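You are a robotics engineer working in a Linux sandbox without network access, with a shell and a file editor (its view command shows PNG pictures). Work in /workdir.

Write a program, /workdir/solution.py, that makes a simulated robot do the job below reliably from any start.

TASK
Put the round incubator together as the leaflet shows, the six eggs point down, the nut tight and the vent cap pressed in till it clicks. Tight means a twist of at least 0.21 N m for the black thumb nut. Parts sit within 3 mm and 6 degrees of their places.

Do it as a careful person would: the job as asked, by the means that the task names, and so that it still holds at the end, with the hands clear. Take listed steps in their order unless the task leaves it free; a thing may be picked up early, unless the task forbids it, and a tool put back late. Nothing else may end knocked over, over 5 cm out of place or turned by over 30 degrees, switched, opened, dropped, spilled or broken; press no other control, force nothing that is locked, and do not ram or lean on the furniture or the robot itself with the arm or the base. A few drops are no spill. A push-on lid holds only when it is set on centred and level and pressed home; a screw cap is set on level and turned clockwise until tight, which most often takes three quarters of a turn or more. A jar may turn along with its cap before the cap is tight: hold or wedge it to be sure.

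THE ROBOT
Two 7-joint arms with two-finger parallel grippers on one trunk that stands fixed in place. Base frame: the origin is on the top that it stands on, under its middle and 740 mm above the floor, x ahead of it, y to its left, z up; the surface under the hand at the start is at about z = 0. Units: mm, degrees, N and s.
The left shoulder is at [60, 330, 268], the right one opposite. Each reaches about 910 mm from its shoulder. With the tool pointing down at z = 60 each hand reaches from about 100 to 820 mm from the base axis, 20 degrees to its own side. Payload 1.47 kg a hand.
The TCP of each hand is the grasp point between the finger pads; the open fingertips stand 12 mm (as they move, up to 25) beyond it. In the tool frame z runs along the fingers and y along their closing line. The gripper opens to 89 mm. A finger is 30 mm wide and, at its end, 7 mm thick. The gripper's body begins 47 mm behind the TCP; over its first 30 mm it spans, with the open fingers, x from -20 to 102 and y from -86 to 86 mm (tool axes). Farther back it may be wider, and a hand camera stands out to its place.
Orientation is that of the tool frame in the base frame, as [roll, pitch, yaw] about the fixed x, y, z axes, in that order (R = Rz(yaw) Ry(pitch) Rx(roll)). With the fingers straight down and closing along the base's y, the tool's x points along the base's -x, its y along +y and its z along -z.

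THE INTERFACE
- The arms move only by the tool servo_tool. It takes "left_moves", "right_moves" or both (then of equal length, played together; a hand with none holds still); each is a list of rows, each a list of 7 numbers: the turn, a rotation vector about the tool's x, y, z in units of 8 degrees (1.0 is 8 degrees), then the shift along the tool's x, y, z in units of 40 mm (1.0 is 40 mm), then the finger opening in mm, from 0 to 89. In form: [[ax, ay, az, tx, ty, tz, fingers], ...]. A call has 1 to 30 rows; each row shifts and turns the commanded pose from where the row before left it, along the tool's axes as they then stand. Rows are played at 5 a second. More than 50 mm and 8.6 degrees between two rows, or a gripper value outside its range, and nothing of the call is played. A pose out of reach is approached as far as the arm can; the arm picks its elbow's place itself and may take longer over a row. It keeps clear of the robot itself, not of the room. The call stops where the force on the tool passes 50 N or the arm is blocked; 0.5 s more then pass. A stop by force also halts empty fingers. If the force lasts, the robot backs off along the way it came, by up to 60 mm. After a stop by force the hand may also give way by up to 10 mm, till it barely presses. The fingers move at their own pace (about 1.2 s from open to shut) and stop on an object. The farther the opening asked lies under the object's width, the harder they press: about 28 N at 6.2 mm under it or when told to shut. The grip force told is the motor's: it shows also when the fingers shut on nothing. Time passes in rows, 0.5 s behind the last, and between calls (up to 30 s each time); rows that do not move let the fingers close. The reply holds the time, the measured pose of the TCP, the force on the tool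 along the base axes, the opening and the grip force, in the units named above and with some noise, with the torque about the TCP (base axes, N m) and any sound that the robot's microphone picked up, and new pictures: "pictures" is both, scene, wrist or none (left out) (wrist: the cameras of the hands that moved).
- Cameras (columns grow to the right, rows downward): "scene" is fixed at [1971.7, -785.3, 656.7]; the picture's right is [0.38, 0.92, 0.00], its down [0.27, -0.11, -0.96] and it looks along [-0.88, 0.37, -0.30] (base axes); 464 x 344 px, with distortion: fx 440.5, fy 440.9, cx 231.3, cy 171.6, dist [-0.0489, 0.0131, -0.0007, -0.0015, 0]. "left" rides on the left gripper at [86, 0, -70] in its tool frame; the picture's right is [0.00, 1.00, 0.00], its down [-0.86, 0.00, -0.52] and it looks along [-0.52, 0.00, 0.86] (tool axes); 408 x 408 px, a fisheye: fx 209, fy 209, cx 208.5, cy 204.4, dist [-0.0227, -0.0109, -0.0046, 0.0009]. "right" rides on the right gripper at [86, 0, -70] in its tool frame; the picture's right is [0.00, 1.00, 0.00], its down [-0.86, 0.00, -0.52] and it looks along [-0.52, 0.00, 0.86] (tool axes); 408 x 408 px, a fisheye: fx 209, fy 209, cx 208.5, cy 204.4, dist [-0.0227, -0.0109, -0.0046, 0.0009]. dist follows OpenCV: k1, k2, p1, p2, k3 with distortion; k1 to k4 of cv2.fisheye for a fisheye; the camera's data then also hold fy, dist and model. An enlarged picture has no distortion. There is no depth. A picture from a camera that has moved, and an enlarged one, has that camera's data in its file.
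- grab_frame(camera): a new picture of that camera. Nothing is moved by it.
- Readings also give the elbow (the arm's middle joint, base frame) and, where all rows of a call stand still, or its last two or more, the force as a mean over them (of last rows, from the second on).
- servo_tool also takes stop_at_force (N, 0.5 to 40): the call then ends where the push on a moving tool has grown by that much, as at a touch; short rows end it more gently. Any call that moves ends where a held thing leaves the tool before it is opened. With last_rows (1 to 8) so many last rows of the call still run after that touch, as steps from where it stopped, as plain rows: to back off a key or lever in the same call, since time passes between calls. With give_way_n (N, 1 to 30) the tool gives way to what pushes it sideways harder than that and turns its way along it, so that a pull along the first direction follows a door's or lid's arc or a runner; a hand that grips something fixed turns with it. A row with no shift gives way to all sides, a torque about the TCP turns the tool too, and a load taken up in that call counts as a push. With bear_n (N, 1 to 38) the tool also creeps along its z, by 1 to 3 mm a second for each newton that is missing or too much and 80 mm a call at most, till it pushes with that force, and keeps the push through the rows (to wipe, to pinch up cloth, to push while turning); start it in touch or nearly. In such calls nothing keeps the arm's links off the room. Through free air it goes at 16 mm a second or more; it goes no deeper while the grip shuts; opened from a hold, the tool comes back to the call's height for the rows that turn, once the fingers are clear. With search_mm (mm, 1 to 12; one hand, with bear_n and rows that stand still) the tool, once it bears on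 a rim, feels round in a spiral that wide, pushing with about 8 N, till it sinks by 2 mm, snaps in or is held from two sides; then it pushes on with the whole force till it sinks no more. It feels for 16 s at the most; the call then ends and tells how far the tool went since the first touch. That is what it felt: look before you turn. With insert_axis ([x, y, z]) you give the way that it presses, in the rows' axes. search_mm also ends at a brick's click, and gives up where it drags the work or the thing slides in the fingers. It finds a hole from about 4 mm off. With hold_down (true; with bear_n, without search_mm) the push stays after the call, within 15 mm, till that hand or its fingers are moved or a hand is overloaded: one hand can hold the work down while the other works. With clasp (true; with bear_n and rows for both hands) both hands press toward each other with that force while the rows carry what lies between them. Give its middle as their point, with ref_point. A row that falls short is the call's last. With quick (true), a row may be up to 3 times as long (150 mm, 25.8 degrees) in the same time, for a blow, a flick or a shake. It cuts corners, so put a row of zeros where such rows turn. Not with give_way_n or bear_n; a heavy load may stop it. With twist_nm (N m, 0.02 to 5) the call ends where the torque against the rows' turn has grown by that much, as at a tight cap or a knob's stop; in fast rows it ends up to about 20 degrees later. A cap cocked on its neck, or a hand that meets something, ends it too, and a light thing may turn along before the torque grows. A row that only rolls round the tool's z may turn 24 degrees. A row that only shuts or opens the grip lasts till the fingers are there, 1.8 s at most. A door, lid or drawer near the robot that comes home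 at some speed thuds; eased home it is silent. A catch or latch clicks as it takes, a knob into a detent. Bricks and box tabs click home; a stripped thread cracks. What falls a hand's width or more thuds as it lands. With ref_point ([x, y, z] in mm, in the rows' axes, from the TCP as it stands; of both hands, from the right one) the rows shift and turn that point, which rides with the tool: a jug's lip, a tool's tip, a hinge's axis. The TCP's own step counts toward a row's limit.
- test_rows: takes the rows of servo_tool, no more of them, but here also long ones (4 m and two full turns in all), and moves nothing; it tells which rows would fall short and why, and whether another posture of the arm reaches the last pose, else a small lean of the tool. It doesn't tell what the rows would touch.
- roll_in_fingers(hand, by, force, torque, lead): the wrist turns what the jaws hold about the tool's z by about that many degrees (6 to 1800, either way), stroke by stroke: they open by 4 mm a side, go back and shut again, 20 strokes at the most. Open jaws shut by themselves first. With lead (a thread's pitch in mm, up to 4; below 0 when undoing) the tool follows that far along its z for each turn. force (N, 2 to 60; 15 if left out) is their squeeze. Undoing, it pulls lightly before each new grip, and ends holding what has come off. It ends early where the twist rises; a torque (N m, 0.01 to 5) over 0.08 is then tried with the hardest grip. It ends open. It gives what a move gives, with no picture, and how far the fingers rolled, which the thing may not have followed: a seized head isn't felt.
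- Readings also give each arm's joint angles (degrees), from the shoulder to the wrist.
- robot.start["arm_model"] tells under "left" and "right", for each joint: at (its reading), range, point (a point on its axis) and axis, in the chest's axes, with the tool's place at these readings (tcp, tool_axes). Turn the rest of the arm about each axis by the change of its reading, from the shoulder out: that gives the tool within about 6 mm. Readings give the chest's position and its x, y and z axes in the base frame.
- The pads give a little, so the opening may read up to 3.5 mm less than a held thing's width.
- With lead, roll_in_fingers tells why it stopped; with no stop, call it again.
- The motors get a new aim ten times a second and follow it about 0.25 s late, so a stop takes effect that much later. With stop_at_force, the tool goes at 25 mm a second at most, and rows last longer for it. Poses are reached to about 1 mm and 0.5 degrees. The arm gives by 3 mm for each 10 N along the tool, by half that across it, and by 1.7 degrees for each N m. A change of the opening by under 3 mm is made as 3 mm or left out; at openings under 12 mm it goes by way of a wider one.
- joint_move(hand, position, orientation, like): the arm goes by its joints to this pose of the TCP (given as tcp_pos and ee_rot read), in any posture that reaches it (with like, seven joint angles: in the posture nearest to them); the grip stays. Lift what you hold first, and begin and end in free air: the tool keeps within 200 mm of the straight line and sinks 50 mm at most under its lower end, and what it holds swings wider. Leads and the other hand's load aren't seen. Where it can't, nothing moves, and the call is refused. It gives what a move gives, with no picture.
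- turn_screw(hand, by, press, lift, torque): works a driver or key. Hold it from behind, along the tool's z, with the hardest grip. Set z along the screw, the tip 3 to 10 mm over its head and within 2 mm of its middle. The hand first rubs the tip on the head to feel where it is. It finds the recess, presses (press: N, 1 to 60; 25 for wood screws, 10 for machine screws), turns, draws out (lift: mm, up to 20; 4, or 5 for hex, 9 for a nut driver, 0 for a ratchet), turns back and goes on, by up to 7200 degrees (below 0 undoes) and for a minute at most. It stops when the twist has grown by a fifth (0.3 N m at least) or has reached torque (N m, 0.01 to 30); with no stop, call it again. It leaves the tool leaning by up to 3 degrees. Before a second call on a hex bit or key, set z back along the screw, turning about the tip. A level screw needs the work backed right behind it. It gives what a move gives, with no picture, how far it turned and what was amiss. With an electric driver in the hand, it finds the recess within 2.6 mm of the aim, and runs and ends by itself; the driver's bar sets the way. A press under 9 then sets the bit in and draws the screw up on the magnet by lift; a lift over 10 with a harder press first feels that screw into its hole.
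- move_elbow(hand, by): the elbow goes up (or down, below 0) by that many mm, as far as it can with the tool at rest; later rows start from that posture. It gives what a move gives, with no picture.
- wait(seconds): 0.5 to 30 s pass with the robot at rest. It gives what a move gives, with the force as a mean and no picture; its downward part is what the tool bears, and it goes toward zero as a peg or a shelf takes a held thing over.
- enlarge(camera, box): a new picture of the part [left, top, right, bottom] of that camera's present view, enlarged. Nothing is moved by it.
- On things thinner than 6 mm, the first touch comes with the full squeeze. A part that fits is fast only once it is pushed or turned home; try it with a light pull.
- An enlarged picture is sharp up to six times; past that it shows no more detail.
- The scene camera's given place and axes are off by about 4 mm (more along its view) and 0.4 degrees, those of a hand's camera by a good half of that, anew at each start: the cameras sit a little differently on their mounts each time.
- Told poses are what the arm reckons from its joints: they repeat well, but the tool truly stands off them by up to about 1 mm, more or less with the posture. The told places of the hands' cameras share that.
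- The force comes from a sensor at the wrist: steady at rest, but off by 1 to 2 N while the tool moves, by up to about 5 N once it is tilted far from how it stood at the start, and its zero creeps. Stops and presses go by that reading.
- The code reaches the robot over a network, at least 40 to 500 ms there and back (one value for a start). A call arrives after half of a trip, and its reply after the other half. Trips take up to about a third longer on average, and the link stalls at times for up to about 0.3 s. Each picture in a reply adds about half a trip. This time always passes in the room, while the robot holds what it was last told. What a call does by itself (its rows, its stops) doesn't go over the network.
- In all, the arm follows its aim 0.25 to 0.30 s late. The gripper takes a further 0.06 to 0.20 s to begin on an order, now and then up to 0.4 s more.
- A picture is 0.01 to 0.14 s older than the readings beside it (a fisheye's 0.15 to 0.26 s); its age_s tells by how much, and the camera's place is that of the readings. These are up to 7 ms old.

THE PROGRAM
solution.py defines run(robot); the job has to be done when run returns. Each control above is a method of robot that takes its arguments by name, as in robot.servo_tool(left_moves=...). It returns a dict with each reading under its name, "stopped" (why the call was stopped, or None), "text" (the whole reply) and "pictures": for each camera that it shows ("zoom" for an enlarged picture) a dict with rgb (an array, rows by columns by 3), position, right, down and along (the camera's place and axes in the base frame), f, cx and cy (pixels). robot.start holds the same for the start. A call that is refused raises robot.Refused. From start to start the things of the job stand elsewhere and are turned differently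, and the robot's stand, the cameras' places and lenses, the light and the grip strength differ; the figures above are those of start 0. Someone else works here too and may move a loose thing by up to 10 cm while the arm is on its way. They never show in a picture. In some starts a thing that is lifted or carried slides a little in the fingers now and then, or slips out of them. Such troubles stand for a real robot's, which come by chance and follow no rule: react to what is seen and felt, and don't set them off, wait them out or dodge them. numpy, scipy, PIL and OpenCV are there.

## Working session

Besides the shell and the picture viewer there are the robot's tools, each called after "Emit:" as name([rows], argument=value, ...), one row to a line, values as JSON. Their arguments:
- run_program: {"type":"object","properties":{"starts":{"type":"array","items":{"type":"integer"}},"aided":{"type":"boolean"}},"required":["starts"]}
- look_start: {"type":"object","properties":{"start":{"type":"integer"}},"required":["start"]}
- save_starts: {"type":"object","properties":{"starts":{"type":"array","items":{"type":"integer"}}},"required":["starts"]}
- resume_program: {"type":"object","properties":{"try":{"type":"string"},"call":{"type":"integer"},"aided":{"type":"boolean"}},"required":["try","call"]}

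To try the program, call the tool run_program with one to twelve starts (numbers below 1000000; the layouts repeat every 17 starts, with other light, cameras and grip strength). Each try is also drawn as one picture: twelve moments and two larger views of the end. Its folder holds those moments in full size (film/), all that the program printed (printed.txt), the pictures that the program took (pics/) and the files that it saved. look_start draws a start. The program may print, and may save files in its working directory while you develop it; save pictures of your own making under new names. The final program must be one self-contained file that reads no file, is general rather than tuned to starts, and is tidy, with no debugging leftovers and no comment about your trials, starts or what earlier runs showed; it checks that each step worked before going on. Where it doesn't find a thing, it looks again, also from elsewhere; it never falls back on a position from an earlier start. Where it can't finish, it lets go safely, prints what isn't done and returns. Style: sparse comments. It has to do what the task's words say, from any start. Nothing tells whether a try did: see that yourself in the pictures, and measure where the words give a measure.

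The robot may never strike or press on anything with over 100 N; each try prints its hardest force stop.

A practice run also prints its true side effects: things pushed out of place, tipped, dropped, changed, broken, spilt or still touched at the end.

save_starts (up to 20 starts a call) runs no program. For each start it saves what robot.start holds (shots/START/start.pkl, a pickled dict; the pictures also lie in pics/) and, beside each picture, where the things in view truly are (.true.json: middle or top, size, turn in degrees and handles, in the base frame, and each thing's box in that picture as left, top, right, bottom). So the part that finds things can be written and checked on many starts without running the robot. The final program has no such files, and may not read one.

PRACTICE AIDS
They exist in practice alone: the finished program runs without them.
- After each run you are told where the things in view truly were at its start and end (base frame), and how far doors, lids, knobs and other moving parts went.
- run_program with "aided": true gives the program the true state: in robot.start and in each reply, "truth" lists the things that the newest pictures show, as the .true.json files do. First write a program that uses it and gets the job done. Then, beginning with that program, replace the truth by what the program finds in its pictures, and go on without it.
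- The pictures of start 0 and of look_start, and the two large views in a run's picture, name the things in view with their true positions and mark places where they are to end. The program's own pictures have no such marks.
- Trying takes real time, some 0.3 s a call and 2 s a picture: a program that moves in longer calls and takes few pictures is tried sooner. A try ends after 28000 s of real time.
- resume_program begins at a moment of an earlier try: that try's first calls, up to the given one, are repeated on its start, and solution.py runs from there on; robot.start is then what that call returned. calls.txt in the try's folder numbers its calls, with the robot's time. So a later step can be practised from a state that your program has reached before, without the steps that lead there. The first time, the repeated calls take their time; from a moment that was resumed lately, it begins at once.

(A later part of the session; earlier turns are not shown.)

```bash
cd /workdir; cat src/60_rig.py src/70_planning.py
```

```text
# ---------------------------------------------------------------- the controls

class Rig:
    """The robot's controls in terms of poses and pictures."""

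    def __init__(self, robot):
        self.robot, self.readings = robot, robot.start
        self.arms = {hand: Arm(robot.start["arm_model"][hand], robot.start) for hand in HANDS}
        self.eyes = {camera: Eye() for camera in (*HANDS, "scene")}
        self.lenses = {hand: Lens(robot.start["pictures"][hand], self.eyes[hand], self.tool(hand)) for hand in HANDS}
        self.opening = dict.fromkeys(HANDS, 89.0)

    def call(self, control, **arguments):
        try:
            reply = getattr(self.robot, control)(**arguments)
        except self.robot.Refused as refusal:
            raise Trouble(f"{control} was refused: {refusal}") from refusal
        self.readings = {**self.readings, **reply}
        return reply

    def read(self, hand, name):
        return np.array(self.readings[f"{hand}_{name}"], float)

    def tool(self, hand):
        rotation = Rotation.from_euler("xyz", self.read(hand, "ee_rot"), degrees=True)
        return pose(rotation.as_matrix(), self.read(hand, "tcp_pos"))

    def joints(self, hand):
        return self.read(hand, "joint angles")

    def width(self, hand):
        return float(self.read(hand, "gripper_width"))

    def gripping(self, hand):
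        return self.read(hand, "grip_force") > 4 and self.width(hand) > 15

    def rows(self, hand, path):
        steps = [inverse(a) @ b for a, b in zip([self.tool(hand), *path], path)]
        return [[*(rotation_vector(step) / 8).tolist(), *(step[:3, 3] / 40).tolist(), float(self.opening[hand])]
                for step in steps]

    def move(self, hand, *waypoints, stride=45.0, twirl=8.0, **options):
        """Goes straight from waypoint to waypoint; gives the last reply."""
        rows = self.rows(hand, spaced([self.tool(hand), *waypoints], stride, twirl))
        rows.append([0.0] * 6 + rows[-1][6:])
        for first in range(0, len(rows), 30):
            reply = self.call("servo_tool", **{f"{hand}_moves": rows[first:first + 30]}, **options)
            if reply["stopped"]:
                break
        return reply

    def go(self, hand, *waypoints, within=3.0, **options):
        """Moves through free air, and makes sure that the tool has arrived."""
        end = waypoints[-1]
        for _ in range(3):
            stopped = self.move(hand, *waypoints, **options)["stopped"]
            miss = norm(self.tool(hand)[:3, 3] - end[:3, 3]) + norm(rotation_vector(inverse(end) @ self.tool(hand)))
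            if stopped or miss > 25:
                raise Trouble(f"the {hand} hand did not get through: {stopped or 'out of reach'}")
            if miss < within:
                return
            waypoints = [end]
        if miss > within + 3:
            raise Trouble(f"the {hand} hand falls short")

    def creep(self, hand, step, twist=0.0):
        """Shifts the commanded pose a little along the base axes and turns it about the tool's z; gives the reply."""
        row = [0.0, 0.0, twist / 24, *(self.tool(hand)[:3, :3].T @ step / 120).tolist(), float(self.opening[hand])]
        return self.call("servo_tool", **{f"{hand}_moves": [row] * 3})

    def can_follow(self, hand, path):
        path = path[::-1][::len(path) // 30 + 1][::-1]
        return f"{hand} hand would fall short" not in self.call("test_rows", **{f"{hand}_moves": self.rows(hand, path)})

    def swing(self, hand, target, like):
        """Goes by the joints, high over the table."""
        orientation = Rotation.from_matrix(target[:3, :3]).as_euler("xyz", degrees=True)
        reply = self.call("joint_move", hand=hand, position=target[:3, 3].tolist(), orientation=orientation.tolist(),
                          like=like.tolist())
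        if reply["stopped"]:
            raise Trouble(f"the {hand} arm was stopped: {reply['stopped']}")

    def grip(self, hand, opening):
        self.opening[hand] = opening
        self.call("servo_tool", **{f"{hand}_moves": [[0.0] * 6 + [float(opening)]]})
        return self.width(hand)

    def body(self, hand):
        """Balls that fill an arm and its gripper."""
        return np.vstack([self.arms[hand].link_balls(self.joints(hand)),
                          placed(gripper_balls(self.width(hand)), self.tool(hand))])

    def frame(self, hand):
        """A hand camera's whole view, without the robot."""
        picture = Picture(self.call("grab_frame", camera=hand)["pictures"][hand], self.eyes[hand], self.tool(hand))
        picture.hide_solids(MAST)
        for side, arm in self.arms.items():
            picture.hide_gripper(self.tool(side), self.width(side))
            picture.hide_balls(arm.link_balls(self.joints(side))[7 * (side == hand):])
            picture.hide_solids(arm.column)
        picture.learn_cast()
        return picture

    def zoom(self, hand, centre, radius):
        """An enlarged view of a ball of space, without the fingers."""
        lens = self.lenses[hand]
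        centre = apply(lens.tool @ inverse(self.tool(hand)), centre)
        size = np.array(lens.data["rgb"].shape[1::-1])
        half = np.clip(lens.data["f"] * np.arctan(radius * lens.scale(centre) / lens.data["f"]), 34, 125)
        middle = np.clip(lens.project(centre), half, size - half)
        box = np.r_[middle - half, middle + half].round().astype(int).tolist()
        data = self.call("enlarge", camera=hand, box=box)["pictures"]["zoom"]
        picture = Picture(data, self.eyes[hand], self.tool(hand))
        picture.hide_gripper(self.tool(hand), self.width(hand))
        return picture


# ---------------------------------------------------------------- planning

HIGH = 400          # at this height the hands are clear of everything on the table
BACK_OFF = 75       # from here a hand looks at what it is about to grip
CELL = 15           # the spacing of the places through which ways are sought


@dataclass
class Plan:
    """How one hand takes a thing to a goal."""
    thing: Thing
    hand: str
    grasp: np.ndarray       # the tool in the thing's frame
    entry: tuple            # the pose that the hand comes down from, and the arm's posture there
    path: list
    goal: np.ndarray        # the thing's pose at the end
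    final: bool


def grips(thing):
    """Tool poses that grip a thing across its axis."""
    kind, leans = thing.kind, (0, 12, 24, 36, 45, 53, 60, -12, -24, -36)
    axes, headings = pose(thing.pose[:3, :3]), range(30, 360, 60) if kind.turns else range(0, 360, 15)
    if tilt_of(thing.pose) > 30:
        axes, headings, leans = np.eye(4), bearing(thing.pose[:, 2]) + np.array([0, 180]), range(-42, 61, 6)
    tools = []
    for heading, lean in product(headings, leans):
        sine, cosine = np.sin(np.radians(lean)), np.cos(np.radians(lean))
        pad = np.array([-8 * sine, 0, fingertip(kind.width) - 6 - 4 * abs(sine)])
        height = np.interp(abs(lean), (0, 55), kind.tips) + (6 + 4 * abs(sine)) * cosine + (15 - 8 * abs(sine)) * abs(sine)
        if tilt_of(thing.pose) > 45 and thing.name != "egg":
            height = kind.middle[2] + 3
        tools.append(shift(*apply(thing.pose, (0, 0, height))) @ axes @ pointing_down(heading, lean) @ shift(*-pad))
    return np.array(tools)


def lean_of(tools):
    return np.degrees(np.arccos(np.clip(-tools[..., 2, 2], -1, 1)))


def strain(arm, tools):
    """How awkward tool poses are for an arm."""
    wrists = apply(tools, [(0, 0, -247)])[:, 0] - arm.shoulder
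    stretch = norm(wrists)
    roll = np.abs(wrapped(bearing(wrists.T) - bearing(-tools[:, :3, 1].T) + 90))
    awkward = (np.maximum(stretch - 640, 0) / 3 + np.maximum(275 - stretch, 0) / 3 + stretch / 100 + roll / 40
               + np.maximum(roll - 130, 0) / 3)
    return np.where((stretch > 728) | (stretch < 240) | (roll > 162), np.inf, awkward)


def crowding(obstacles, opening, tools, way_out):
    """How tight it is around open fingers at the tool poses and on their way out."""
    balls = gripper_balls(opening)
    tight = np.where(obstacles.tool_room(balls, tools) < 0.5, np.inf, 0.0)
    if np.isfinite(tight).any():
        free = np.isfinite(tight)
        room = np.min([obstacles.tool_room(balls, way_out(tools[free], d)) for d in (9, 25, 50, BACK_OFF)], 0)
        tight[free] = np.where(room < 1.5, np.inf, 90 / np.clip(room, 1, 9) - 10)
    return tight


def passable(arm, obstacles, joints, path):
    """The arm's posture at the end of a path along which its links stay clear, or None."""
    postures = arm.follow(joints, path)
    return postures[-1] if postures and obstacles.arm_room(arm, postures) > 6 else None


def way_up(arm, obstacles, joints, start, opening):
    """A straight way from start to a pose high over the table: that pose and the posture there, or None."""
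    inward = np.r_[arm.shoulder[:2] - start[:2, 3], 0] / norm(arm.shoulder[:2] - start[:2, 3])
    aside, balls = np.cross(inward, (0, 0, 1)), gripper_balls(opening)
    least = min(8, obstacles.tool_room(balls, start) - 1)
    for pull, swerve in sorted(product((0, 70, 140, 220, -80), (0, -90, 90, -180, 180)), key=norm):
        top = shift(*(pull * inward + swerve * aside + (0, 0, HIGH - start[2, 3]))) @ start
        path = spaced([start, top], 30)
        if strain(arm, top[None])[0] < 35 and obstacles.tool_room(balls, path).min() > least:
            posture = passable(arm, obstacles, joints, path)
            if posture is not None:
                return top, posture
    return None


def poses_between(arm, start, end):
    """The tool at table height at start, at end and at places around them, turned more like the nearer one."""
    ends = np.array([start[:3, 3], end[:3, 3]]) * (1, 1, 0)
    places = plane(ends.min(0) - 225, ends.max(0) + 225, CELL, 0).reshape(-1, 3)
    places = places[norm(places[:, None] - ends).sum(1) < norm(ends[1] - ends[0]) + 400]
    distances = norm(places[:, None] - ends) + 0.01
    places, shares = np.vstack([ends, places]), np.r_[0, 1, distances[:, 0] / distances.sum(1)]
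    rolls = [wrapped(heading_of(tool) - bearing(tool[:3, 3] - arm.shoulder)) for tool in (start, end)]
    leans = Slerp((0, 1), Rotation.from_matrix([(turn(z=-heading_of(tool)) @ tool)[:3, :3] for tool in (start, end)]))
    headings = bearing((places - arm.shoulder).T) + np.interp(shares, (0, 1), rolls)
    tools = np.tile(np.eye(4), (len(places), 1, 1))
    tools[:, :3, :3] = (Rotation.from_rotvec(np.outer(headings, (0, 0, 1)), degrees=True) * leans(shares)).as_matrix()
    tools[:, :3, 3] = places
    return tools


def clear_heights(obstacles, balls, tools):
    """How far each tool pose has to be lifted to be clear of the table, and how much more for the things on it."""
    spheres = placed(balls, tools)
    least = 13.1 - (spheres[..., 2] - spheres[..., 3]).min(1)
    more = 256.0 * (obstacles.tool_room(balls, upward(tools, least)) < 13)
    blocked = np.flatnonzero(more)
    for step in (128, 64, 32, 16, 8, 4):
        more[blocked] -= step * (obstacles.tool_room(balls, upward(tools, least + more - step)[blocked]) > 13)
    return least - 5, more


def cheapest_route(places, tolls):
    """The indices of neighbouring places that lead from the first to the second, or None."""
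    a, b = KDTree(places[:, :2]).query_pairs(1.5 * CELL, output_type="ndarray").T
    steps = places[a] - places[b]
    costs = (norm(steps[:, :2]) + 0.1) * (tolls[a] + tolls[b]) + np.abs(steps[:, 2])
    _, onward = dijkstra(coo_matrix((costs, (a, b)), (len(places),) * 2), False, 1, return_predecessors=True)
    route = [0]
    while route[-1] >= 0 and route[-1] != 1:
        route.append(onward[route[-1]])
    return route if route[-1] == 1 else None


def way_across(arm, obstacles, joints, start, end, hand_balls, load_balls, hover):
    """A path that carries something to a pose over end, around things rather than over them; or None."""
    balls, tools = np.vstack([hand_balls, load_balls]), poses_between(arm, start, end)
    least, more = clear_heights(obstacles, balls, tools)
    heights = least + more
    heights[1] = max(heights[1], end[2, 3] + hover)
    awkward = np.where(more < 256, 1 + strain(arm, upward(tools, heights)) / 30, np.inf)
    for caution in (0.07, 0.003):
        route = cheapest_route(upward(tools, heights)[:, :3, 3], awkward + caution * more)
        if not route:
            break
        path = list(upward(tools[route], maximum_filter1d(heights[route], 3)))
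        if (obstacles.tool_room(balls, spaced(path, 15)).min() > 4
                and obstacles.tool_room(hand_balls, spaced([start, path[0]], 15) + spaced([end, path[-1]], 15)).min() > 1
                and passable(arm, obstacles, joints, spaced([start, *path[:-1:2], path[-1], end], 45, 15)) is not None):
            return path
    return None


def way_in(arm, obstacles, tool, opening):
    """How the arm gets down to a grip: its posture there and its entry; or None."""
    for swivel in (0, -25, 25, -50, 50):
        joints = arm.posture(tool, swivel)
        hover = backward(tool, BACK_OFF)
        posture = None if joints is None else passable(arm, obstacles, joints, [tool, *spaced([tool, hover], 40)])
        entry = None if posture is None else way_up(arm, obstacles, posture, hover, opening)
        if entry:
            return joints, entry
    return None


def handy_goals(arm, obstacles, thing, tool, goals, extras):
    """The few best goals for a thing that is held with the tool at this pose."""
    ends = goals @ inverse(thing.pose) @ tool
    costs = extras + strain(arm, ends) + np.abs(wrapped(bearing(ends[:, :3, 1].T) - bearing(tool[:, 1]))) / 60
    order = [i for i in np.argsort(costs)[:160] if np.isfinite(costs[i])]
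    costs = costs[order] + crowding(obstacles, thing.kind.release, ends[order], upward) if order else []
    return [goals[order[i]] for i in np.argsort(costs)[:4] if np.isfinite(costs[i])]


def way_to(arm, obstacles, thing, tool, joints, goals):
    """The path to the first of the goals to which a held thing can be carried, and that goal; or None."""
    grasp = inverse(thing.pose) @ tool
    for goal in goals:
        there = arm.solve(goal @ grasp, joints, steps=40)
        if there is None or obstacles.arm_room(arm, [there]) < 6:
            continue
        path = way_across(arm, obstacles, joints, tool, goal @ grasp, gripper_balls(thing.kind.width),
                          carried_balls(thing, grasp), thing.kind.lead + 20)
        if path:
            return path, goal
    return None


def plan_move(bench, thing, goals, extras, most_lean, final):
    """The handiest way to take a thing to one of the goals, each of which has an extra cost; or None."""
    kind, tools, choices = thing.kind, grips(thing), []
    upright = lean_of(inverse(thing.pose) @ tools)
    for hand, arm in bench.rig.arms.items():
        costs = strain(arm, tools) + lean_of(tools) / 3 + (tools[:, 2, 0] < -0.1) * lean_of(tools) / 6
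        costs += min(strain(arm, goals @ pointing_down(0)[None] @ shift(z=-30)))
        costs += max(0, 340 - norm(thing.middle[:2] - arm.shoulder[:2] * (1, -1))) / 6 + max(
            0, 160 - thing.middle[0]) / 6 * (thing.middle[1] * arm.shoulder[1] < 0)
        costs[upright > most_lean] = np.inf
        for bad_hand, bad in thing.refused:
            likeness = norm((tools - bad)[:, :3, :3].reshape(-1, 9))
            costs += np.where(likeness < 0.1, np.inf, np.interp(likeness, (0.2, 1), (40, 6))) if bad_hand == hand else 0
        usable = np.flatnonzero(np.isfinite(costs))
        if len(usable):
            costs[usable] += crowding(bench.obstacles(hand), kind.opening, tools[usable], backward) + final * upright[usable] / 3
        choices += [(costs[i], hand, i) for i in usable if np.isfinite(costs[i])]

    for _, hand, index in sorted(choices)[:70]:
        arm, obstacles, tool = bench.rig.arms[hand], bench.obstacles(hand, thing), tools[index]
        handy = handy_goals(arm, obstacles, thing, tool, goals, extras)
        approach = handy and way_in(arm, obstacles, tool, kind.opening)
        way = approach and way_to(arm, obstacles, thing, tool, approach[0], handy)
        if way:
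            return Plan(thing, hand, inverse(thing.pose) @ tool, approach[1], *way, final)
    return None
```

```bash
cd /workdir; cat src/80_bench.py
```

```text
# ---------------------------------------------------------------- what is known of the table

def outlook(arm, inward, radius, lean):
    """A pose high over the table, at a bearing towards the other arm and a distance from the shoulder."""
    heading = -inward * np.sign(arm.shoulder[1])
    return shift(*(polar(radius, heading, HIGH) + arm.shoulder * (1, 1, 0))) @ pointing_down(heading, lean)


PARKED = (-10, 310, 0)
AIMS = ("mount", "stand up", "lay down")


class Bench:
    """The things on the table, and the plans for moving them."""

    def __init__(self, rig):
        self.rig = rig
        self.things, self.stand, self.table = [], None, None
        self.mistakes = []          # things as they were thought to lie where they were then not found

    def named(self, name):
        return [thing for thing in self.things if thing.name == name]

    def mounted(self, *names):
        return [thing for name in names for thing in self.named(name) if thing.seat is not None]

    @property
    def base(self):
        return self.named("base")[0]

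    def obstacles(self, hand, without=None):
        """What a hand has to avoid while the other one is parked."""
        other = self.rig.arms[HANDS[hand == "left"]]
        parked = outlook(other, *PARKED)
        body = np.vstack([other.link_balls(other.posture(parked)), placed(gripper_balls(89), parked)[-5:]])
        fixed = np.vstack([MAST, other.column, balls_as_solids(body)])
        things = [thing for thing in self.things if thing is not without]
        return Obstacles(things, self.stand and self.stand.pose, fixed, self.rig.arms[hand].column)

    def blockers(self, thing, without=None):
        """The opaque solids around a thing."""
        solids = np.vstack([MAST[:8]] + [solids_of(other)[-1 if other.name == "dome" else 0:]
                                         for other in self.things if other not in (thing, without)])
        return solids[norm(solids[:, :2] - thing.pose[:2, 3]) < solids[:, 3] + thing.kind.radius + 80]

    def free_seats(self, thing):
        return [seat for seat in SEATS[thing.name] if all(gap(seat, other.seat) > 20 for other in self.mounted(thing.name))]

    def free_places(self, thing):
        """Places on the bare table from where a hand can take the thing to the base, each with a cost."""
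        radius = thing.kind.extent
        places = self.table.grid[::4, ::4][self.table.inside[::4, ::4] > max(radius + 35, 90)]
        handy = np.zeros(len(places), bool)
        for arm in self.rig.arms.values():
            if norm((self.base.pose[:3, 3] - arm.shoulder)[:2]) < 600:
                handy |= np.abs(norm((places - arm.shoulder)[:, :2]) - 450) < 190
        places = places[handy & (places[:, 0] > 180)]
        obstacles = self.obstacles("left", thing)
        room = obstacles.room(np.c_[places + (0, 0, 20), np.full(len(places), radius)], table=False)
        costs = (norm(places - thing.pose[:3, 3]) + norm(places - self.base.pose[:3, 3]) / 2) / 25 + 700 / np.clip(room, 1, 70)
        chosen = []
        for i in np.argsort(costs):
            if room[i] > 14 and len(chosen) < 14 and all(norm(places[i] - place) > 50 for _, place in chosen):
                chosen.append((costs[i], places[i]))
        return chosen

    def goals(self, thing, aim):
        """The poses in which a thing is mounted, stood up or laid down as it is, and the extra cost of each."""
        if aim == "mount":
            angles = range(0, 360, 360 // (thing.kind.turns or 24))
            goals = [(self.base.pose @ seat @ turn(z=angle), gap(self.base.pose @ seat, thing.pose) / 60)
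                     for seat in self.free_seats(thing) for angle in angles]
        else:
            stance = np.eye(4) if aim == "stand up" else shift(*-thing.middle[:2], thing.kind.radius - thing.middle[2]) @ thing.pose
            goals = [(shift(*place) @ turn(z=angle) @ stance, cost)
                     for cost, place in self.free_places(thing) for angle in range(0, 360, 15)]
        return [np.array(column) for column in zip(*goals)] if aim != "lay down" or tilt_of(thing.pose) > 45 else []

    def plan(self, things):
        """A plan that mounts one of the things, or else one that sets it down where it is easier to take."""
        stages = ("mount", 25), ("stand up", 61), ("mount", 61), ("lay down", 180)
        for (aim, lean), thing in product(stages, sorted(things, key=lambda thing: gap(thing.pose, self.base.pose))):
            goals = self.goals(thing, aim)
            plan = goals and plan_move(self, thing, *goals, lean, aim == "mount")
            if plan:
                return plan
        raise Trouble(f"no way to take the {things[0].name} was found")

    def plan_onward(self, hand, thing, aims):
        """A plan for what the hand already holds."""
        arm, obstacles, tool = self.rig.arms[hand], self.obstacles(hand, thing), self.rig.tool(hand)
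        for aim in aims:
            goals = self.goals(thing, aim)
            handy = goals and handy_goals(arm, obstacles, thing, tool, *goals)
            way = handy and way_to(arm, obstacles, thing, tool, self.rig.joints(hand), handy)
            if way:
                return Plan(thing, hand, inverse(thing.pose) @ tool, (), *way, aim == "mount")
        raise Trouble(f"no way onward with the {thing.name} was found")

    def on_base(self, thing):
        return norm(thing.middle[:2] - self.base.pose[:2, 3]) < 92 + thing.kind.extent

    def examine(self, thing, pictures):
        """Finds out how a loose thing rests, and where exactly; gives the share of its edges that are met."""
        if self.on_base(thing):
            return fit(thing, pictures, tumbling(thing, 1.5, 3), (4, 3, 2, 1.5, 1, 0.7))
        wells = [apply(holder.pose, (*well, 0)) for holder in self.named("holder") for well in WELLS]
        if thing.name == "egg" and any(norm(well[:2] - thing.middle[:2]) < 16 for well in wells):
            return match_in_well(thing, pictures)
        return match_on_table(thing, pictures)

    def book(self, thing):
        """Notes a thing as mounted if it sits in one of its seats."""
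        for seat in self.free_seats(thing):
            if norm(apply(self.base.pose @ seat, thing.kind.middle) - thing.middle) < 4 and tilt_of(thing.pose) < 5.5:
                thing.seat, thing.pose = seat, self.base.pose @ seat

    def follow(self, reference):
        """Moves the base and all that is mounted on it along with one of these parts."""
        base = reference.pose @ inverse(reference.seat)
        for thing in self.mounted(*KINDS):
            thing.pose = upward(base, -base[2, 3]) @ thing.seat

    def sightings(self, name, views, others, count, rotation=np.eye(3), **region):
        """The likeliest things of a kind that the views show beside the others."""
        found = []
        for score, place in spots(name, views, self.table, others, count=count + 2, **region):
            if score > 0.35:
                thing = Thing(name, pose(rotation, place))
                score += match(thing, views, turned=True)
                score -= 0.15 * sum(old.name == name and gap(old.pose, thing.pose) < 12 for old in self.mistakes)
                found.append((score, thing))
        return [thing for score, thing in sorted(found, key=lambda pair: -pair[0])[:count] if score > 0.8]

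    def take_stock(self, pictures):
        """Finds the stand and all that is not mounted yet in views of the whole table."""
        self.table = Table(pictures)
        self.stand = find_stand(pictures, self.table)
        views = [picture.without(self.stand) for picture in pictures]
        self.things = [thing for thing in self.things if thing.seat is not None]
        for name, count in COUNTS.items():
            if missing := count - len(self.named(name)):
                self.things += self.sightings(name, views, self.things, missing)
            if name == "dome":
                self.things += filter(None, [find_holder(views, self.table, self.things)])

    def refine(self, pictures):
        """Measures everything in the same views again, now that the cameras are known better."""
        if self.stand:
            fit(self.stand, pictures, freedoms(5, 5, 2, 2, 2, 2), (6, 5, 4), "ground")
        views = [picture.without(self.stand) for picture in pictures]
        for thing in self.things:
            if thing.name == "egg":
                self.examine(thing, views)
            elif thing.name not in ("base", "holder"):
                match(thing, views)

    def find_base(self, pictures):
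        """Looks for the base around its last place, by its uppermost large part; gives whether it was found."""
        top = self.mounted("base", "carousel", "dome")[-1]
        views = [picture.without(self.stand) for picture in pictures]
        for seen in self.sightings(top.name, views, [], 1, top.pose[:3, :3], centre=top.pose[:3, 3], reach=190):
            top.pose = seen.pose
            self.follow(top)
            return True
        return False

    def find_on_table(self, thing, picture):
        """Looks for a thing around its last place; gives whether it was found."""
        views, others = [picture.without(self.stand)], [other for other in self.things if other is not thing]
        for seen in self.sightings(thing.name, views, others, 1, centre=thing.middle * (1, 1, 0), reach=190):
            if not self.on_base(seen) and self.examine(seen, views) > 0.45:
                thing.pose, thing.refused = seen.pose, thing.refused * int(gap(thing.pose, seen.pose) < 5)
                return True
        return False

    def find_on_base(self, thing, pictures):
        """Looks for a thing that may have fallen onto the base; gives whether it was found."""
        wide = [picture for picture in pictures if picture.wide]
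        others = [other for other in self.named(thing.name) if other is not thing]
        score, place = max((spots(thing.name, wide, self.table, others, (*self.base.pose[:2, 3], level), 150, 1)[0]
                            for level in range(0, 140, 6)), key=lambda spot: spot[0])
        seen = Thing(thing.name, shift(*place))
        for picture in pictures:
            picture.blockers = self.blockers(seen, thing)
        if score < 0.35 or match_any_way(seen, pictures) < 0.45:
            return False
        thing.pose = seen.pose
        self.book(thing)
        return True
```

```bash
cd /workdir; cat src/90_job.py
```

```text
# ---------------------------------------------------------------- the job

OUTLOOKS = ((20, 310, 0), (62, 295, 0), (50, 400, 0), (35, 520, 15), (26, 640, 35), PARKED)
SEATED = 4.5        # a part that stops higher than this over its seat is not in
PECKS = [*polar(0.8, range(0, 360, 60)), *polar(1.6, range(0, 360, 30))]
NUT_HOME = 76       # the nut's height when it is run down
TIGHT = 0.32        # N m, with a margin for the noise in the readings


class Job:
    def __init__(self, robot):
        self.rig = Rig(robot)
        self.bench = Bench(self.rig)
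        self.parked = set()
        self.load = None            # the working hand and the thing that it holds
        self.held = None            # that thing's pose in the tool frame
        self.missed = {}            # things that were not found in their places, and by which hand
        self.base_seen = False      # whether the base was looked for since the last part went on

    # Getting about with empty hands

    def rise(self, hand):
        rig, tool, obstacles = self.rig, self.rig.tool(hand), self.bench.obstacles(hand)
        if tool[2, 3] < 100:
            rig.go(hand, max((upward(tool, 60), backward(tool, 60)),
                             key=lambda end: obstacles.tool_room(gripper_balls(rig.opening[hand]), end)), within=12)
            tool = rig.tool(hand)
        if tool[2, 3] < HIGH - 15:
            way = way_up(rig.arms[hand], obstacles, rig.joints(hand), tool, rig.opening[hand])
            rig.go(hand, way[0] if way and self.bench.things else upward(tool, HIGH - tool[2, 3]), within=12)

    def park(self, hand):
        if hand not in self.parked:
            self.rise(hand)
            target = outlook(self.rig.arms[hand], *PARKED)
            self.rig.swing(hand, target, self.rig.arms[hand].posture(target))
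            self.parked.add(hand)

    def arrive(self, hand, entry, joints):
        self.park(HANDS[hand == "left"])
        self.rise(hand)
        self.parked.discard(hand)
        self.rig.swing(hand, entry, joints)

    def approach(self, hand, hover, entry, opening, onward=()):
        """Goes to a pose over the table, straight if it is near and else by the entry, provided that it can go onward."""
        rig, obstacles = self.rig, self.bench.obstacles(hand)
        path = spaced([rig.tool(hand), hover], 12)
        if (hand in self.parked or len(path) > 16 or obstacles.tool_room(gripper_balls(opening), path).min() < 8
                or passable(rig.arms[hand], obstacles, rig.joints(hand), path) is None):
            self.arrive(hand, *entry)
        if not rig.can_follow(hand, [hover, *onward]):
            raise Trouble(f"the {hand} arm cannot go the planned way")
        rig.opening[hand] = opening
        rig.go(hand, hover)

    def make_room(self):
        for hand in HANDS:
            self.rise(hand)
        for hand in ("right", "left", "right"):
            with suppress(Trouble):
                self.park(hand)
        if len(self.parked) < 2:
            raise Trouble("the arms could not be parked")

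    # Looking

    def survey(self):
        pictures = []
        for hand, view in product(HANDS, OUTLOOKS):
            target = outlook(self.rig.arms[hand], *view)
            self.arrive(hand, target, self.rig.arms[hand].posture(target))
            self.rig.grip(hand, 89)
            pictures.append(self.rig.frame(hand))
        return pictures

    def look_around(self, hand, thing):
        """Whole and enlarged views of a large thing, from as many as three sides."""
        rig, arm, obstacles = self.rig, self.rig.arms[hand], self.bench.obstacles(hand)
        ahead, pictures = bearing(thing.pose[:3, 3] - arm.shoulder), []
        for side in (-105, 0, 105):
            for lean, height in product((0, 12, 24, 36), (140, 180, 230)):
                hover = (shift(*thing.middle) @ turn(*polar(lean, ahead - 90)) @ pointing_down(ahead + side)
                         @ shift(-20, 0, -height))
                handy = obstacles.tool_room(gripper_balls(89), hover) > 15 and strain(arm, hover[None])[0] < 25
                approach = handy and way_in(arm, obstacles, backward(hover, -BACK_OFF), 89)
                if approach:
                    with suppress(Trouble):
                        self.approach(hand, hover, approach[1], 89)
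                        pictures += [rig.frame(hand), rig.zoom(hand, thing.middle, 85)]
                    break
        for picture in pictures:
            picture.blockers = self.bench.blockers(thing)
        return pictures

    def calibrate(self, hand):
        """Finds how the camera sits on the hand, from views of the base or else of the carousel."""
        for thing in self.bench.named("base") + self.bench.named("carousel"):
            pictures, eye, loose = self.look_around(hand, thing), self.rig.eyes[hand], freedoms(4, 4, 0.4, yaw=3)
            if len(pictures) < 4:
                continue
            eye.mount, rough, results = np.zeros(6), copy(thing), []
            fit(rough, pictures, loose, (10, 7, 5), thing.kind.colour)
            for depth in (0, -5, 5):
                eye.mount, trial = depth * np.array([-0.52, 0, 0.86, 0, 0, 0]), copy(rough)
                met = fit(trial, pictures, loose, (6, 5, 4, 3, 2.5, 2, 1.5, 1, 0.7, 0.7), calibrate=True)
                results.append((met, trial.pose, eye.mount))
            met, thing.pose, eye.mount = max(results, key=lambda result: result[0])
            if met < 0.55:
                eye.mount = np.zeros(6)
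                raise Trouble(f"the {thing.name} is not where it was seen")
            return

    def get_bearings(self):
        self.make_room()
        pictures = self.survey()
        self.bench.take_stock(pictures)
        if not self.bench.named("base"):
            raise Trouble("the base was not found")
        for hand in HANDS[::-1]:
            self.calibrate(hand)
        self.bench.base.seat = np.eye(4)
        self.bench.follow(self.bench.base)
        self.bench.refine(pictures)

    def close_up(self, hand, thing, centre=None):
        """An enlarged view of a thing, or of its part around a centre."""
        radius = thing.kind.radius + 26
        picture = self.rig.zoom(hand, *((thing.middle, radius) if centre is None else (centre, min(radius, 80))))
        picture.blockers = self.bench.blockers(thing)
        return picture

    def locate(self, hand, thing):
        """Finds out from nearby how and where exactly a loose thing lies."""
        trial = copy(thing)
        if self.bench.examine(trial, [self.close_up(hand, thing)]) < 0.55:
            self.bench.mistakes.append(copy(thing))
            raise Missing(hand, thing)
        thing.pose = trial.pose

    def measure(self, hand, thing, centre=None, lean=0):
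        """The exact pose of a thing that should be within a few millimetres of its place, at its known height."""
        picture, yaw = self.close_up(hand, thing, centre), bool(thing.kind.turns)
        freedom = freedoms(2, 2, 0.8, lean, lean, yaw, pivot=thing.middle - thing.pose[:3, 3])
        trials = [copy(thing), copy(thing)]
        search(trials[1], [picture], 8, 1, (-6, -3, 0, 3, 6) if thing.name == "carousel" else (0,))
        met, trial = max(((fit(trial, [picture], freedom), trial) for trial in trials), key=lambda pair: pair[0])
        if met < 0.5:
            raise Missing(hand, thing)
        return upward(trial.pose, thing.middle[2] - trial.middle[2])

    def find_again(self, hand, thing):
        """Looks for a thing that is not where it was: around the hand, on the base, and all over the table."""
        rig, bench = self.rig, self.bench
        rig.call("wait", seconds=2)
        self.rise(hand)
        rig.grip(hand, 89)
        if thing.seat is not None:
            if not (bench.find_base([rig.frame(hand)]) or bench.find_base(self.survey())):
                raise Trouble("the base was not found again")
            if not bench.mounted("carousel") and (pictures := self.look_around(hand, bench.base)):
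                match(bench.base, pictures, turned=True)
                bench.follow(bench.base)
            self.base_seen = True
            return
        searches = [lambda: bench.find_on_table(thing, rig.frame(hand)), lambda: self.search_base(thing, hand)]
        if not any(found() for found in searches[::-1 if bench.on_base(thing) else 1]):
            bench.take_stock(self.survey())

    def search_base(self, thing, hand):
        for looker in (hand, HANDS[hand == "left"]):
            pictures = self.look_around(looker, self.bench.base)
            if len(pictures) >= 4:
                return self.bench.find_on_base(thing, pictures)
        return False

    def check_guide(self, hand, thing, goal):
        """Measures anew where the base stands, by the part that takes the thing."""
        centre = goal[:3, 3] + polar(thing.kind.radius, heading_of(self.rig.tool(hand)), 10)
        (guide,) = self.bench.mounted(GUIDES[thing.name])
        with suppress(Missing):
            guide.pose = self.measure(hand, guide, centre)
            return self.bench.follow(guide)
        if not self.base_seen:
            self.bench.find_base([self.rig.frame(hand)])
            raise Missing(hand, self.bench.base)

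    def check_hold(self):
        """Measures how the thing sits between the fingers."""
        hand, thing = self.load
        tool = self.rig.tool(hand)
        thing.pose = tool @ self.held
        picture = self.close_up(hand, thing)
        yaw, pivot = 2 * bool(thing.kind.turns), thing.middle - thing.pose[:3, 3]
        steady, slid = copy(thing), copy(thing)
        met = fit(steady, [picture], freedoms(1, 1, 0.6, 0, 0.5, yaw, tool, pivot))
        steady.pose = upward(steady.pose, thing.middle[2] - steady.middle[2])
        if met < 0.75:
            search(slid, [picture], 15, 1.5, range(-16, 17, 8), tool @ turn(x=90))
            slid_met = fit(slid, [picture], freedoms(3, 1, 3, 0, 6, yaw, tool, pivot), (3, 2.5, 2, 1.5, 1, 0.7, 0.7))
            if slid_met > met + 0.06:
                steady, met = slid, slid_met
        if met < 0.4:
            raise Trouble(f"the {thing.name} does not sit in the fingers as it should")
        thing.pose, self.held = steady.pose, inverse(tool) @ steady.pose

    # Handling

    def take(self, plan):
        """Grips the plan's thing; gives False where it does not lie as the plan assumed."""
        rig, thing, hand, kind = self.rig, plan.thing, plan.hand, plan.thing.kind
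        grip = thing.pose @ plan.grasp
        thing.refused.append((hand, grip))
        self.approach(hand, backward(grip, BACK_OFF), plan.entry, kind.opening, [grip, *plan.path, plan.goal @ plan.grasp])
        self.locate(hand, thing)
        if differ(grip, thing.pose @ plan.grasp, 5, 8):
            thing.refused.pop()
            return False
        grip = thing.pose @ plan.grasp
        rig.go(hand, backward(grip, BACK_OFF - 25))
        rig.move(hand, grip, stride=5, stop_at_force=5)
        thing.pose = self.measure(hand, thing)
        if differ(rig.tool(hand), thing.pose @ plan.grasp, 3.5, 10):
            raise Trouble(f"the fingers did not get around the {thing.name}")
        self.load, self.held = (hand, thing), inverse(rig.tool(hand)) @ thing.pose
        self.held[1, 3] -= apply(self.held, kind.middle)[1]
        if abs(rig.grip(hand, kind.width - kind.squeeze) - kind.width + 0.5) > 3 or not rig.gripping(hand):
            self.let_go()
            raise Trouble(f"the fingers did not close on the {thing.name}")
        return True

    def height_over(self, goal):
        """How far the held thing is above its goal."""
        hand, thing = self.load
        if not self.rig.gripping(hand):
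            raise Trouble(f"the {thing.name} slipped out")
        thing.pose = self.rig.tool(hand) @ self.held
        return thing.pose[2, 3] - goal[2, 3]

    def lower(self, goal, lead):
        """Sets the held thing down at the goal; where it meets the rim of its guide, it tries places close around."""
        (hand, thing), rig = self.load, self.rig
        target, gently = goal @ inverse(self.held), {"stop_at_force": 3 if thing.name == "egg" else 4.5}
        rig.go(hand, upward(target, rig.tool(hand)[2, 3] - target[2, 3]), within=1.5)
        if not rig.move(hand, upward(target, lead + 4), stride=5, **gently)["stopped"]:
            rig.go(hand, upward(target, lead + 4), within=0.5)
            rig.move(hand, upward(target, -4), stride=3, **gently)
        for aside in PECKS:
            height = self.height_over(goal)
            if thing.name == "egg" or not SEATED < height < lead + 3:
                break
            aim = shift(*aside) @ target
            rig.move(hand, upward(rig.tool(hand), 3), upward(aim, height + 3), upward(aim, -4), stride=2.2, **gently)

    def let_go(self):
        hand, thing = self.load
        self.rig.grip(hand, thing.kind.release)
        self.load = None

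    def deliver(self, plan):
        rig, bench, thing, hand = self.rig, self.bench, plan.thing, plan.hand
        path = plan.path
        for _ in range(5):
            seat = inverse(bench.base.pose) @ plan.goal
            rig.go(hand, *path, stride=30)
            self.check_hold()
            if plan.final:
                self.check_guide(hand, thing, plan.goal)
            goal = bench.base.pose @ seat if plan.final else plan.goal
            if differ(plan.goal @ plan.grasp, goal @ inverse(self.held), 6, 6):
                plan = bench.plan_onward(hand, thing, AIMS if plan.final else AIMS[1:])
                path = plan.path
                continue
            plan.goal, path = goal, [rig.tool(hand)]
            self.lower(goal, thing.kind.lead if plan.final else 1)
            if self.height_over(goal) < (SEATED if plan.final else 7):
                break
            path.insert(0, upward(rig.tool(hand), path[0][2, 3] - rig.tool(hand)[2, 3]))
        else:
            raise Trouble(f"the {thing.name} did not go in")
        self.let_go()
        thing.pose, thing.refused = shift(*(thing.pose - goal)[:2, 3]) @ goal, []
        rig.go(hand, upward(rig.tool(hand), BACK_OFF))
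        found = self.measure(hand, thing, lean=5)
        if norm(apply(found, thing.kind.middle) - thing.middle) > 4 or tilt_of(found @ inverse(thing.pose)) > 5.5:
            raise Missing(hand, thing)
        if plan.final:
            thing.seat, self.base_seen = seat, False

    @contextmanager
    def braced(self):
        """Reports what goes wrong inside, and notes what has to be looked for."""
        try:
            yield
        except Trouble as trouble:
            print(trouble)
            if isinstance(trouble, Missing):
                self.missed[trouble.thing] = trouble.hand

    def unload(self):
        """Sets down what is still held."""
        (hand, thing), rig = self.load, self.rig
        thing.pose = rig.tool(hand) @ self.held
        if rig.gripping(hand):
            with self.braced():
                self.deliver(self.bench.plan_onward(hand, thing, AIMS[1:]))
        if self.load:
            if rig.gripping(hand):
                rig.move(hand, upward(rig.tool(hand), -rig.tool(hand)[2, 3]), stride=5, stop_at_force=3)
            thing.pose, self.missed[thing] = rig.tool(hand) @ self.held, hand
            self.let_go()

    def recover(self):
        if self.load:
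            self.unload()
        while self.missed:
            thing, hand = self.missed.popitem()
            if thing in self.bench.things:
                self.find_again(hand, thing)

    # The steps

    def mount(self, name):
        """Makes one move towards having all parts of a kind in their places; gives whether they are."""
        loose = [thing for thing in self.bench.named(name) if thing.seat is None]
        if loose:
            plan = self.bench.plan(loose)
            if self.take(plan):
                self.deliver(plan)
        elif len(self.bench.named(name)) < COUNTS[name]:
            self.bench.take_stock(self.survey())
            fallen = Thing(name, self.bench.base.pose)
            if len(self.bench.named(name)) < COUNTS[name] and self.search_base(fallen, HANDS[0]):
                self.bench.things.append(fallen)
        return len(self.bench.mounted(name)) == COUNTS[name]

    def hover_over(self, thing, height, opening):
        """Brings the handier hand upright over a mounted thing; gives it and its pose at a height in that thing's frame."""
        choices = []
        for (hand, arm), side in product(self.rig.arms.items(), (-30, 0, -60, 30, -90, 60)):
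            tool = shift(*apply(thing.pose, (0, 0, height))) @ pointing_down(bearing(thing.pose[:3, 3] - arm.shoulder) + side)
            choices.append((strain(arm, tool[None])[0] + 2 * (hand in self.parked), hand, tool))
        for _, hand, tool in sorted(choices, key=lambda choice: choice[0]):
            approach = way_in(self.rig.arms[hand], self.bench.obstacles(hand), tool, opening)
            if approach:
                self.approach(hand, upward(tool, 45), approach[1], opening, [tool])
                thing.pose = self.measure(hand, thing)
                return hand, shift(*apply(thing.pose, (0, 0, height))) @ pose(tool[:3, :3])
        raise Trouble(f"no hand can get over the {thing.name}")

    def twist_firmly(self, hand):
        """Turns what is between the fingers on, bearing down so that the base stays; gives whether it got tight."""
        rig, twists = self.rig, [0, 0]
        rest, slack = rig.read(hand, "wrist_force"), rig.read(hand, "ft_torque")[2]
        rig.grip(hand, 0)
        for down, twist in [(2, 0)] * 2 + [(0, 0)] + [(0, 3)] * 18:
            rig.creep(hand, np.r_[0.12 * (rig.read(hand, "wrist_force") - rest)[:2], -down], twist)
            twists.append(rig.read(hand, "ft_torque")[2] - slack)
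            if sorted(twists)[-2] >= TIGHT:
                break
        print(np.round(twists, 2))
        return sorted(twists)[-2] >= TIGHT

    def tighten(self, name):
        rig, (nut,) = self.rig, self.bench.mounted(name)
        height, opening = nut.kind.tips[0] + fingertip(nut.kind.width), nut.kind.width + 12
        hand, grip = self.hover_over(nut, height, opening)
        self.missed[nut] = hand
        if rig.move(hand, grip, stride=5, stop_at_force=5)["stopped"]:
            raise Trouble("the fingers did not get around the nut")
        start = rig.tool(hand)[2, 3] - nut.seat[2, 3]
        for _ in range(5):
            if rig.call("roll_in_fingers", hand=hand, by=720, force=20, torque=0.1, lead=1.0)["stopped"]:
                break
        nut.seat = shift(z=max(rig.tool(hand)[2, 3] - start, NUT_HOME))
        tight = self.twist_firmly(hand) and nut.seat[2, 3] < NUT_HOME + 3.5
        rig.grip(hand, opening)
        rig.go(hand, upward(rig.tool(hand), BACK_OFF))
        if tight:
            nut.seat = shift(z=NUT_HOME)
        return tight

    def press_home(self, name):
        rig, (cap,) = self.rig, self.bench.mounted(name)
        hand, top = self.hover_over(cap, 26 + fingertip(0), 0)
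        rig.go(hand, upward(top, 12), within=0.6)
        rest = rig.read(hand, "wrist_force")
        rig.move(hand, upward(top, -5), stride=3, stop_at_force=4)
        heard = None
        for _ in range(14):
            force = rig.read(hand, "wrist_force") - rest
            if heard or force[2] > 44:
                break
            heard = rig.creep(hand, np.r_[0.12 * force[:2], -2.5]).get("heard")
        rig.move(hand, upward(rig.tool(hand), 80))
        if not heard:
            raise Trouble("the cap did not click")
        return True

    def persist(self, tries, action, *arguments):
        """Repeats an action until it is done, and recovers from what goes wrong on the way."""
        for _ in range(tries):
            with self.braced():
                self.recover()
                if action(*arguments):
                    return True
        return False

    def assemble(self):
        """Takes the leaflet's steps in order; gives those that are not done."""
        steps = [("find the base", 3, lambda _: self.get_bearings() or True, "base"),
                 ("put the pots in", 20, self.mount, "pot"),
                 ("put the carousel on", 10, self.mount, "carousel"),
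                 ("put the nut on", 10, self.mount, "nut"),
                 ("tighten the nut", 6, self.tighten, "nut"),
                 ("put the eggs in", 36, self.mount, "egg"),
                 ("put the dome on", 10, self.mount, "dome"),
                 ("put the cap in", 10, self.mount, "cap"),
                 ("press the cap home", 3, self.press_home, "cap")]
        while steps and self.persist(*steps[0][1:]):
            steps.pop(0)
        return [step[0] for step in steps]


def run(robot):
    job = Job(robot)
    undone = job.assemble()
    with job.braced():
        if job.load:
            job.unload()
        job.make_room()
    print("Not done: " + "; ".join(undone) if undone else "The incubator is put together.")
```

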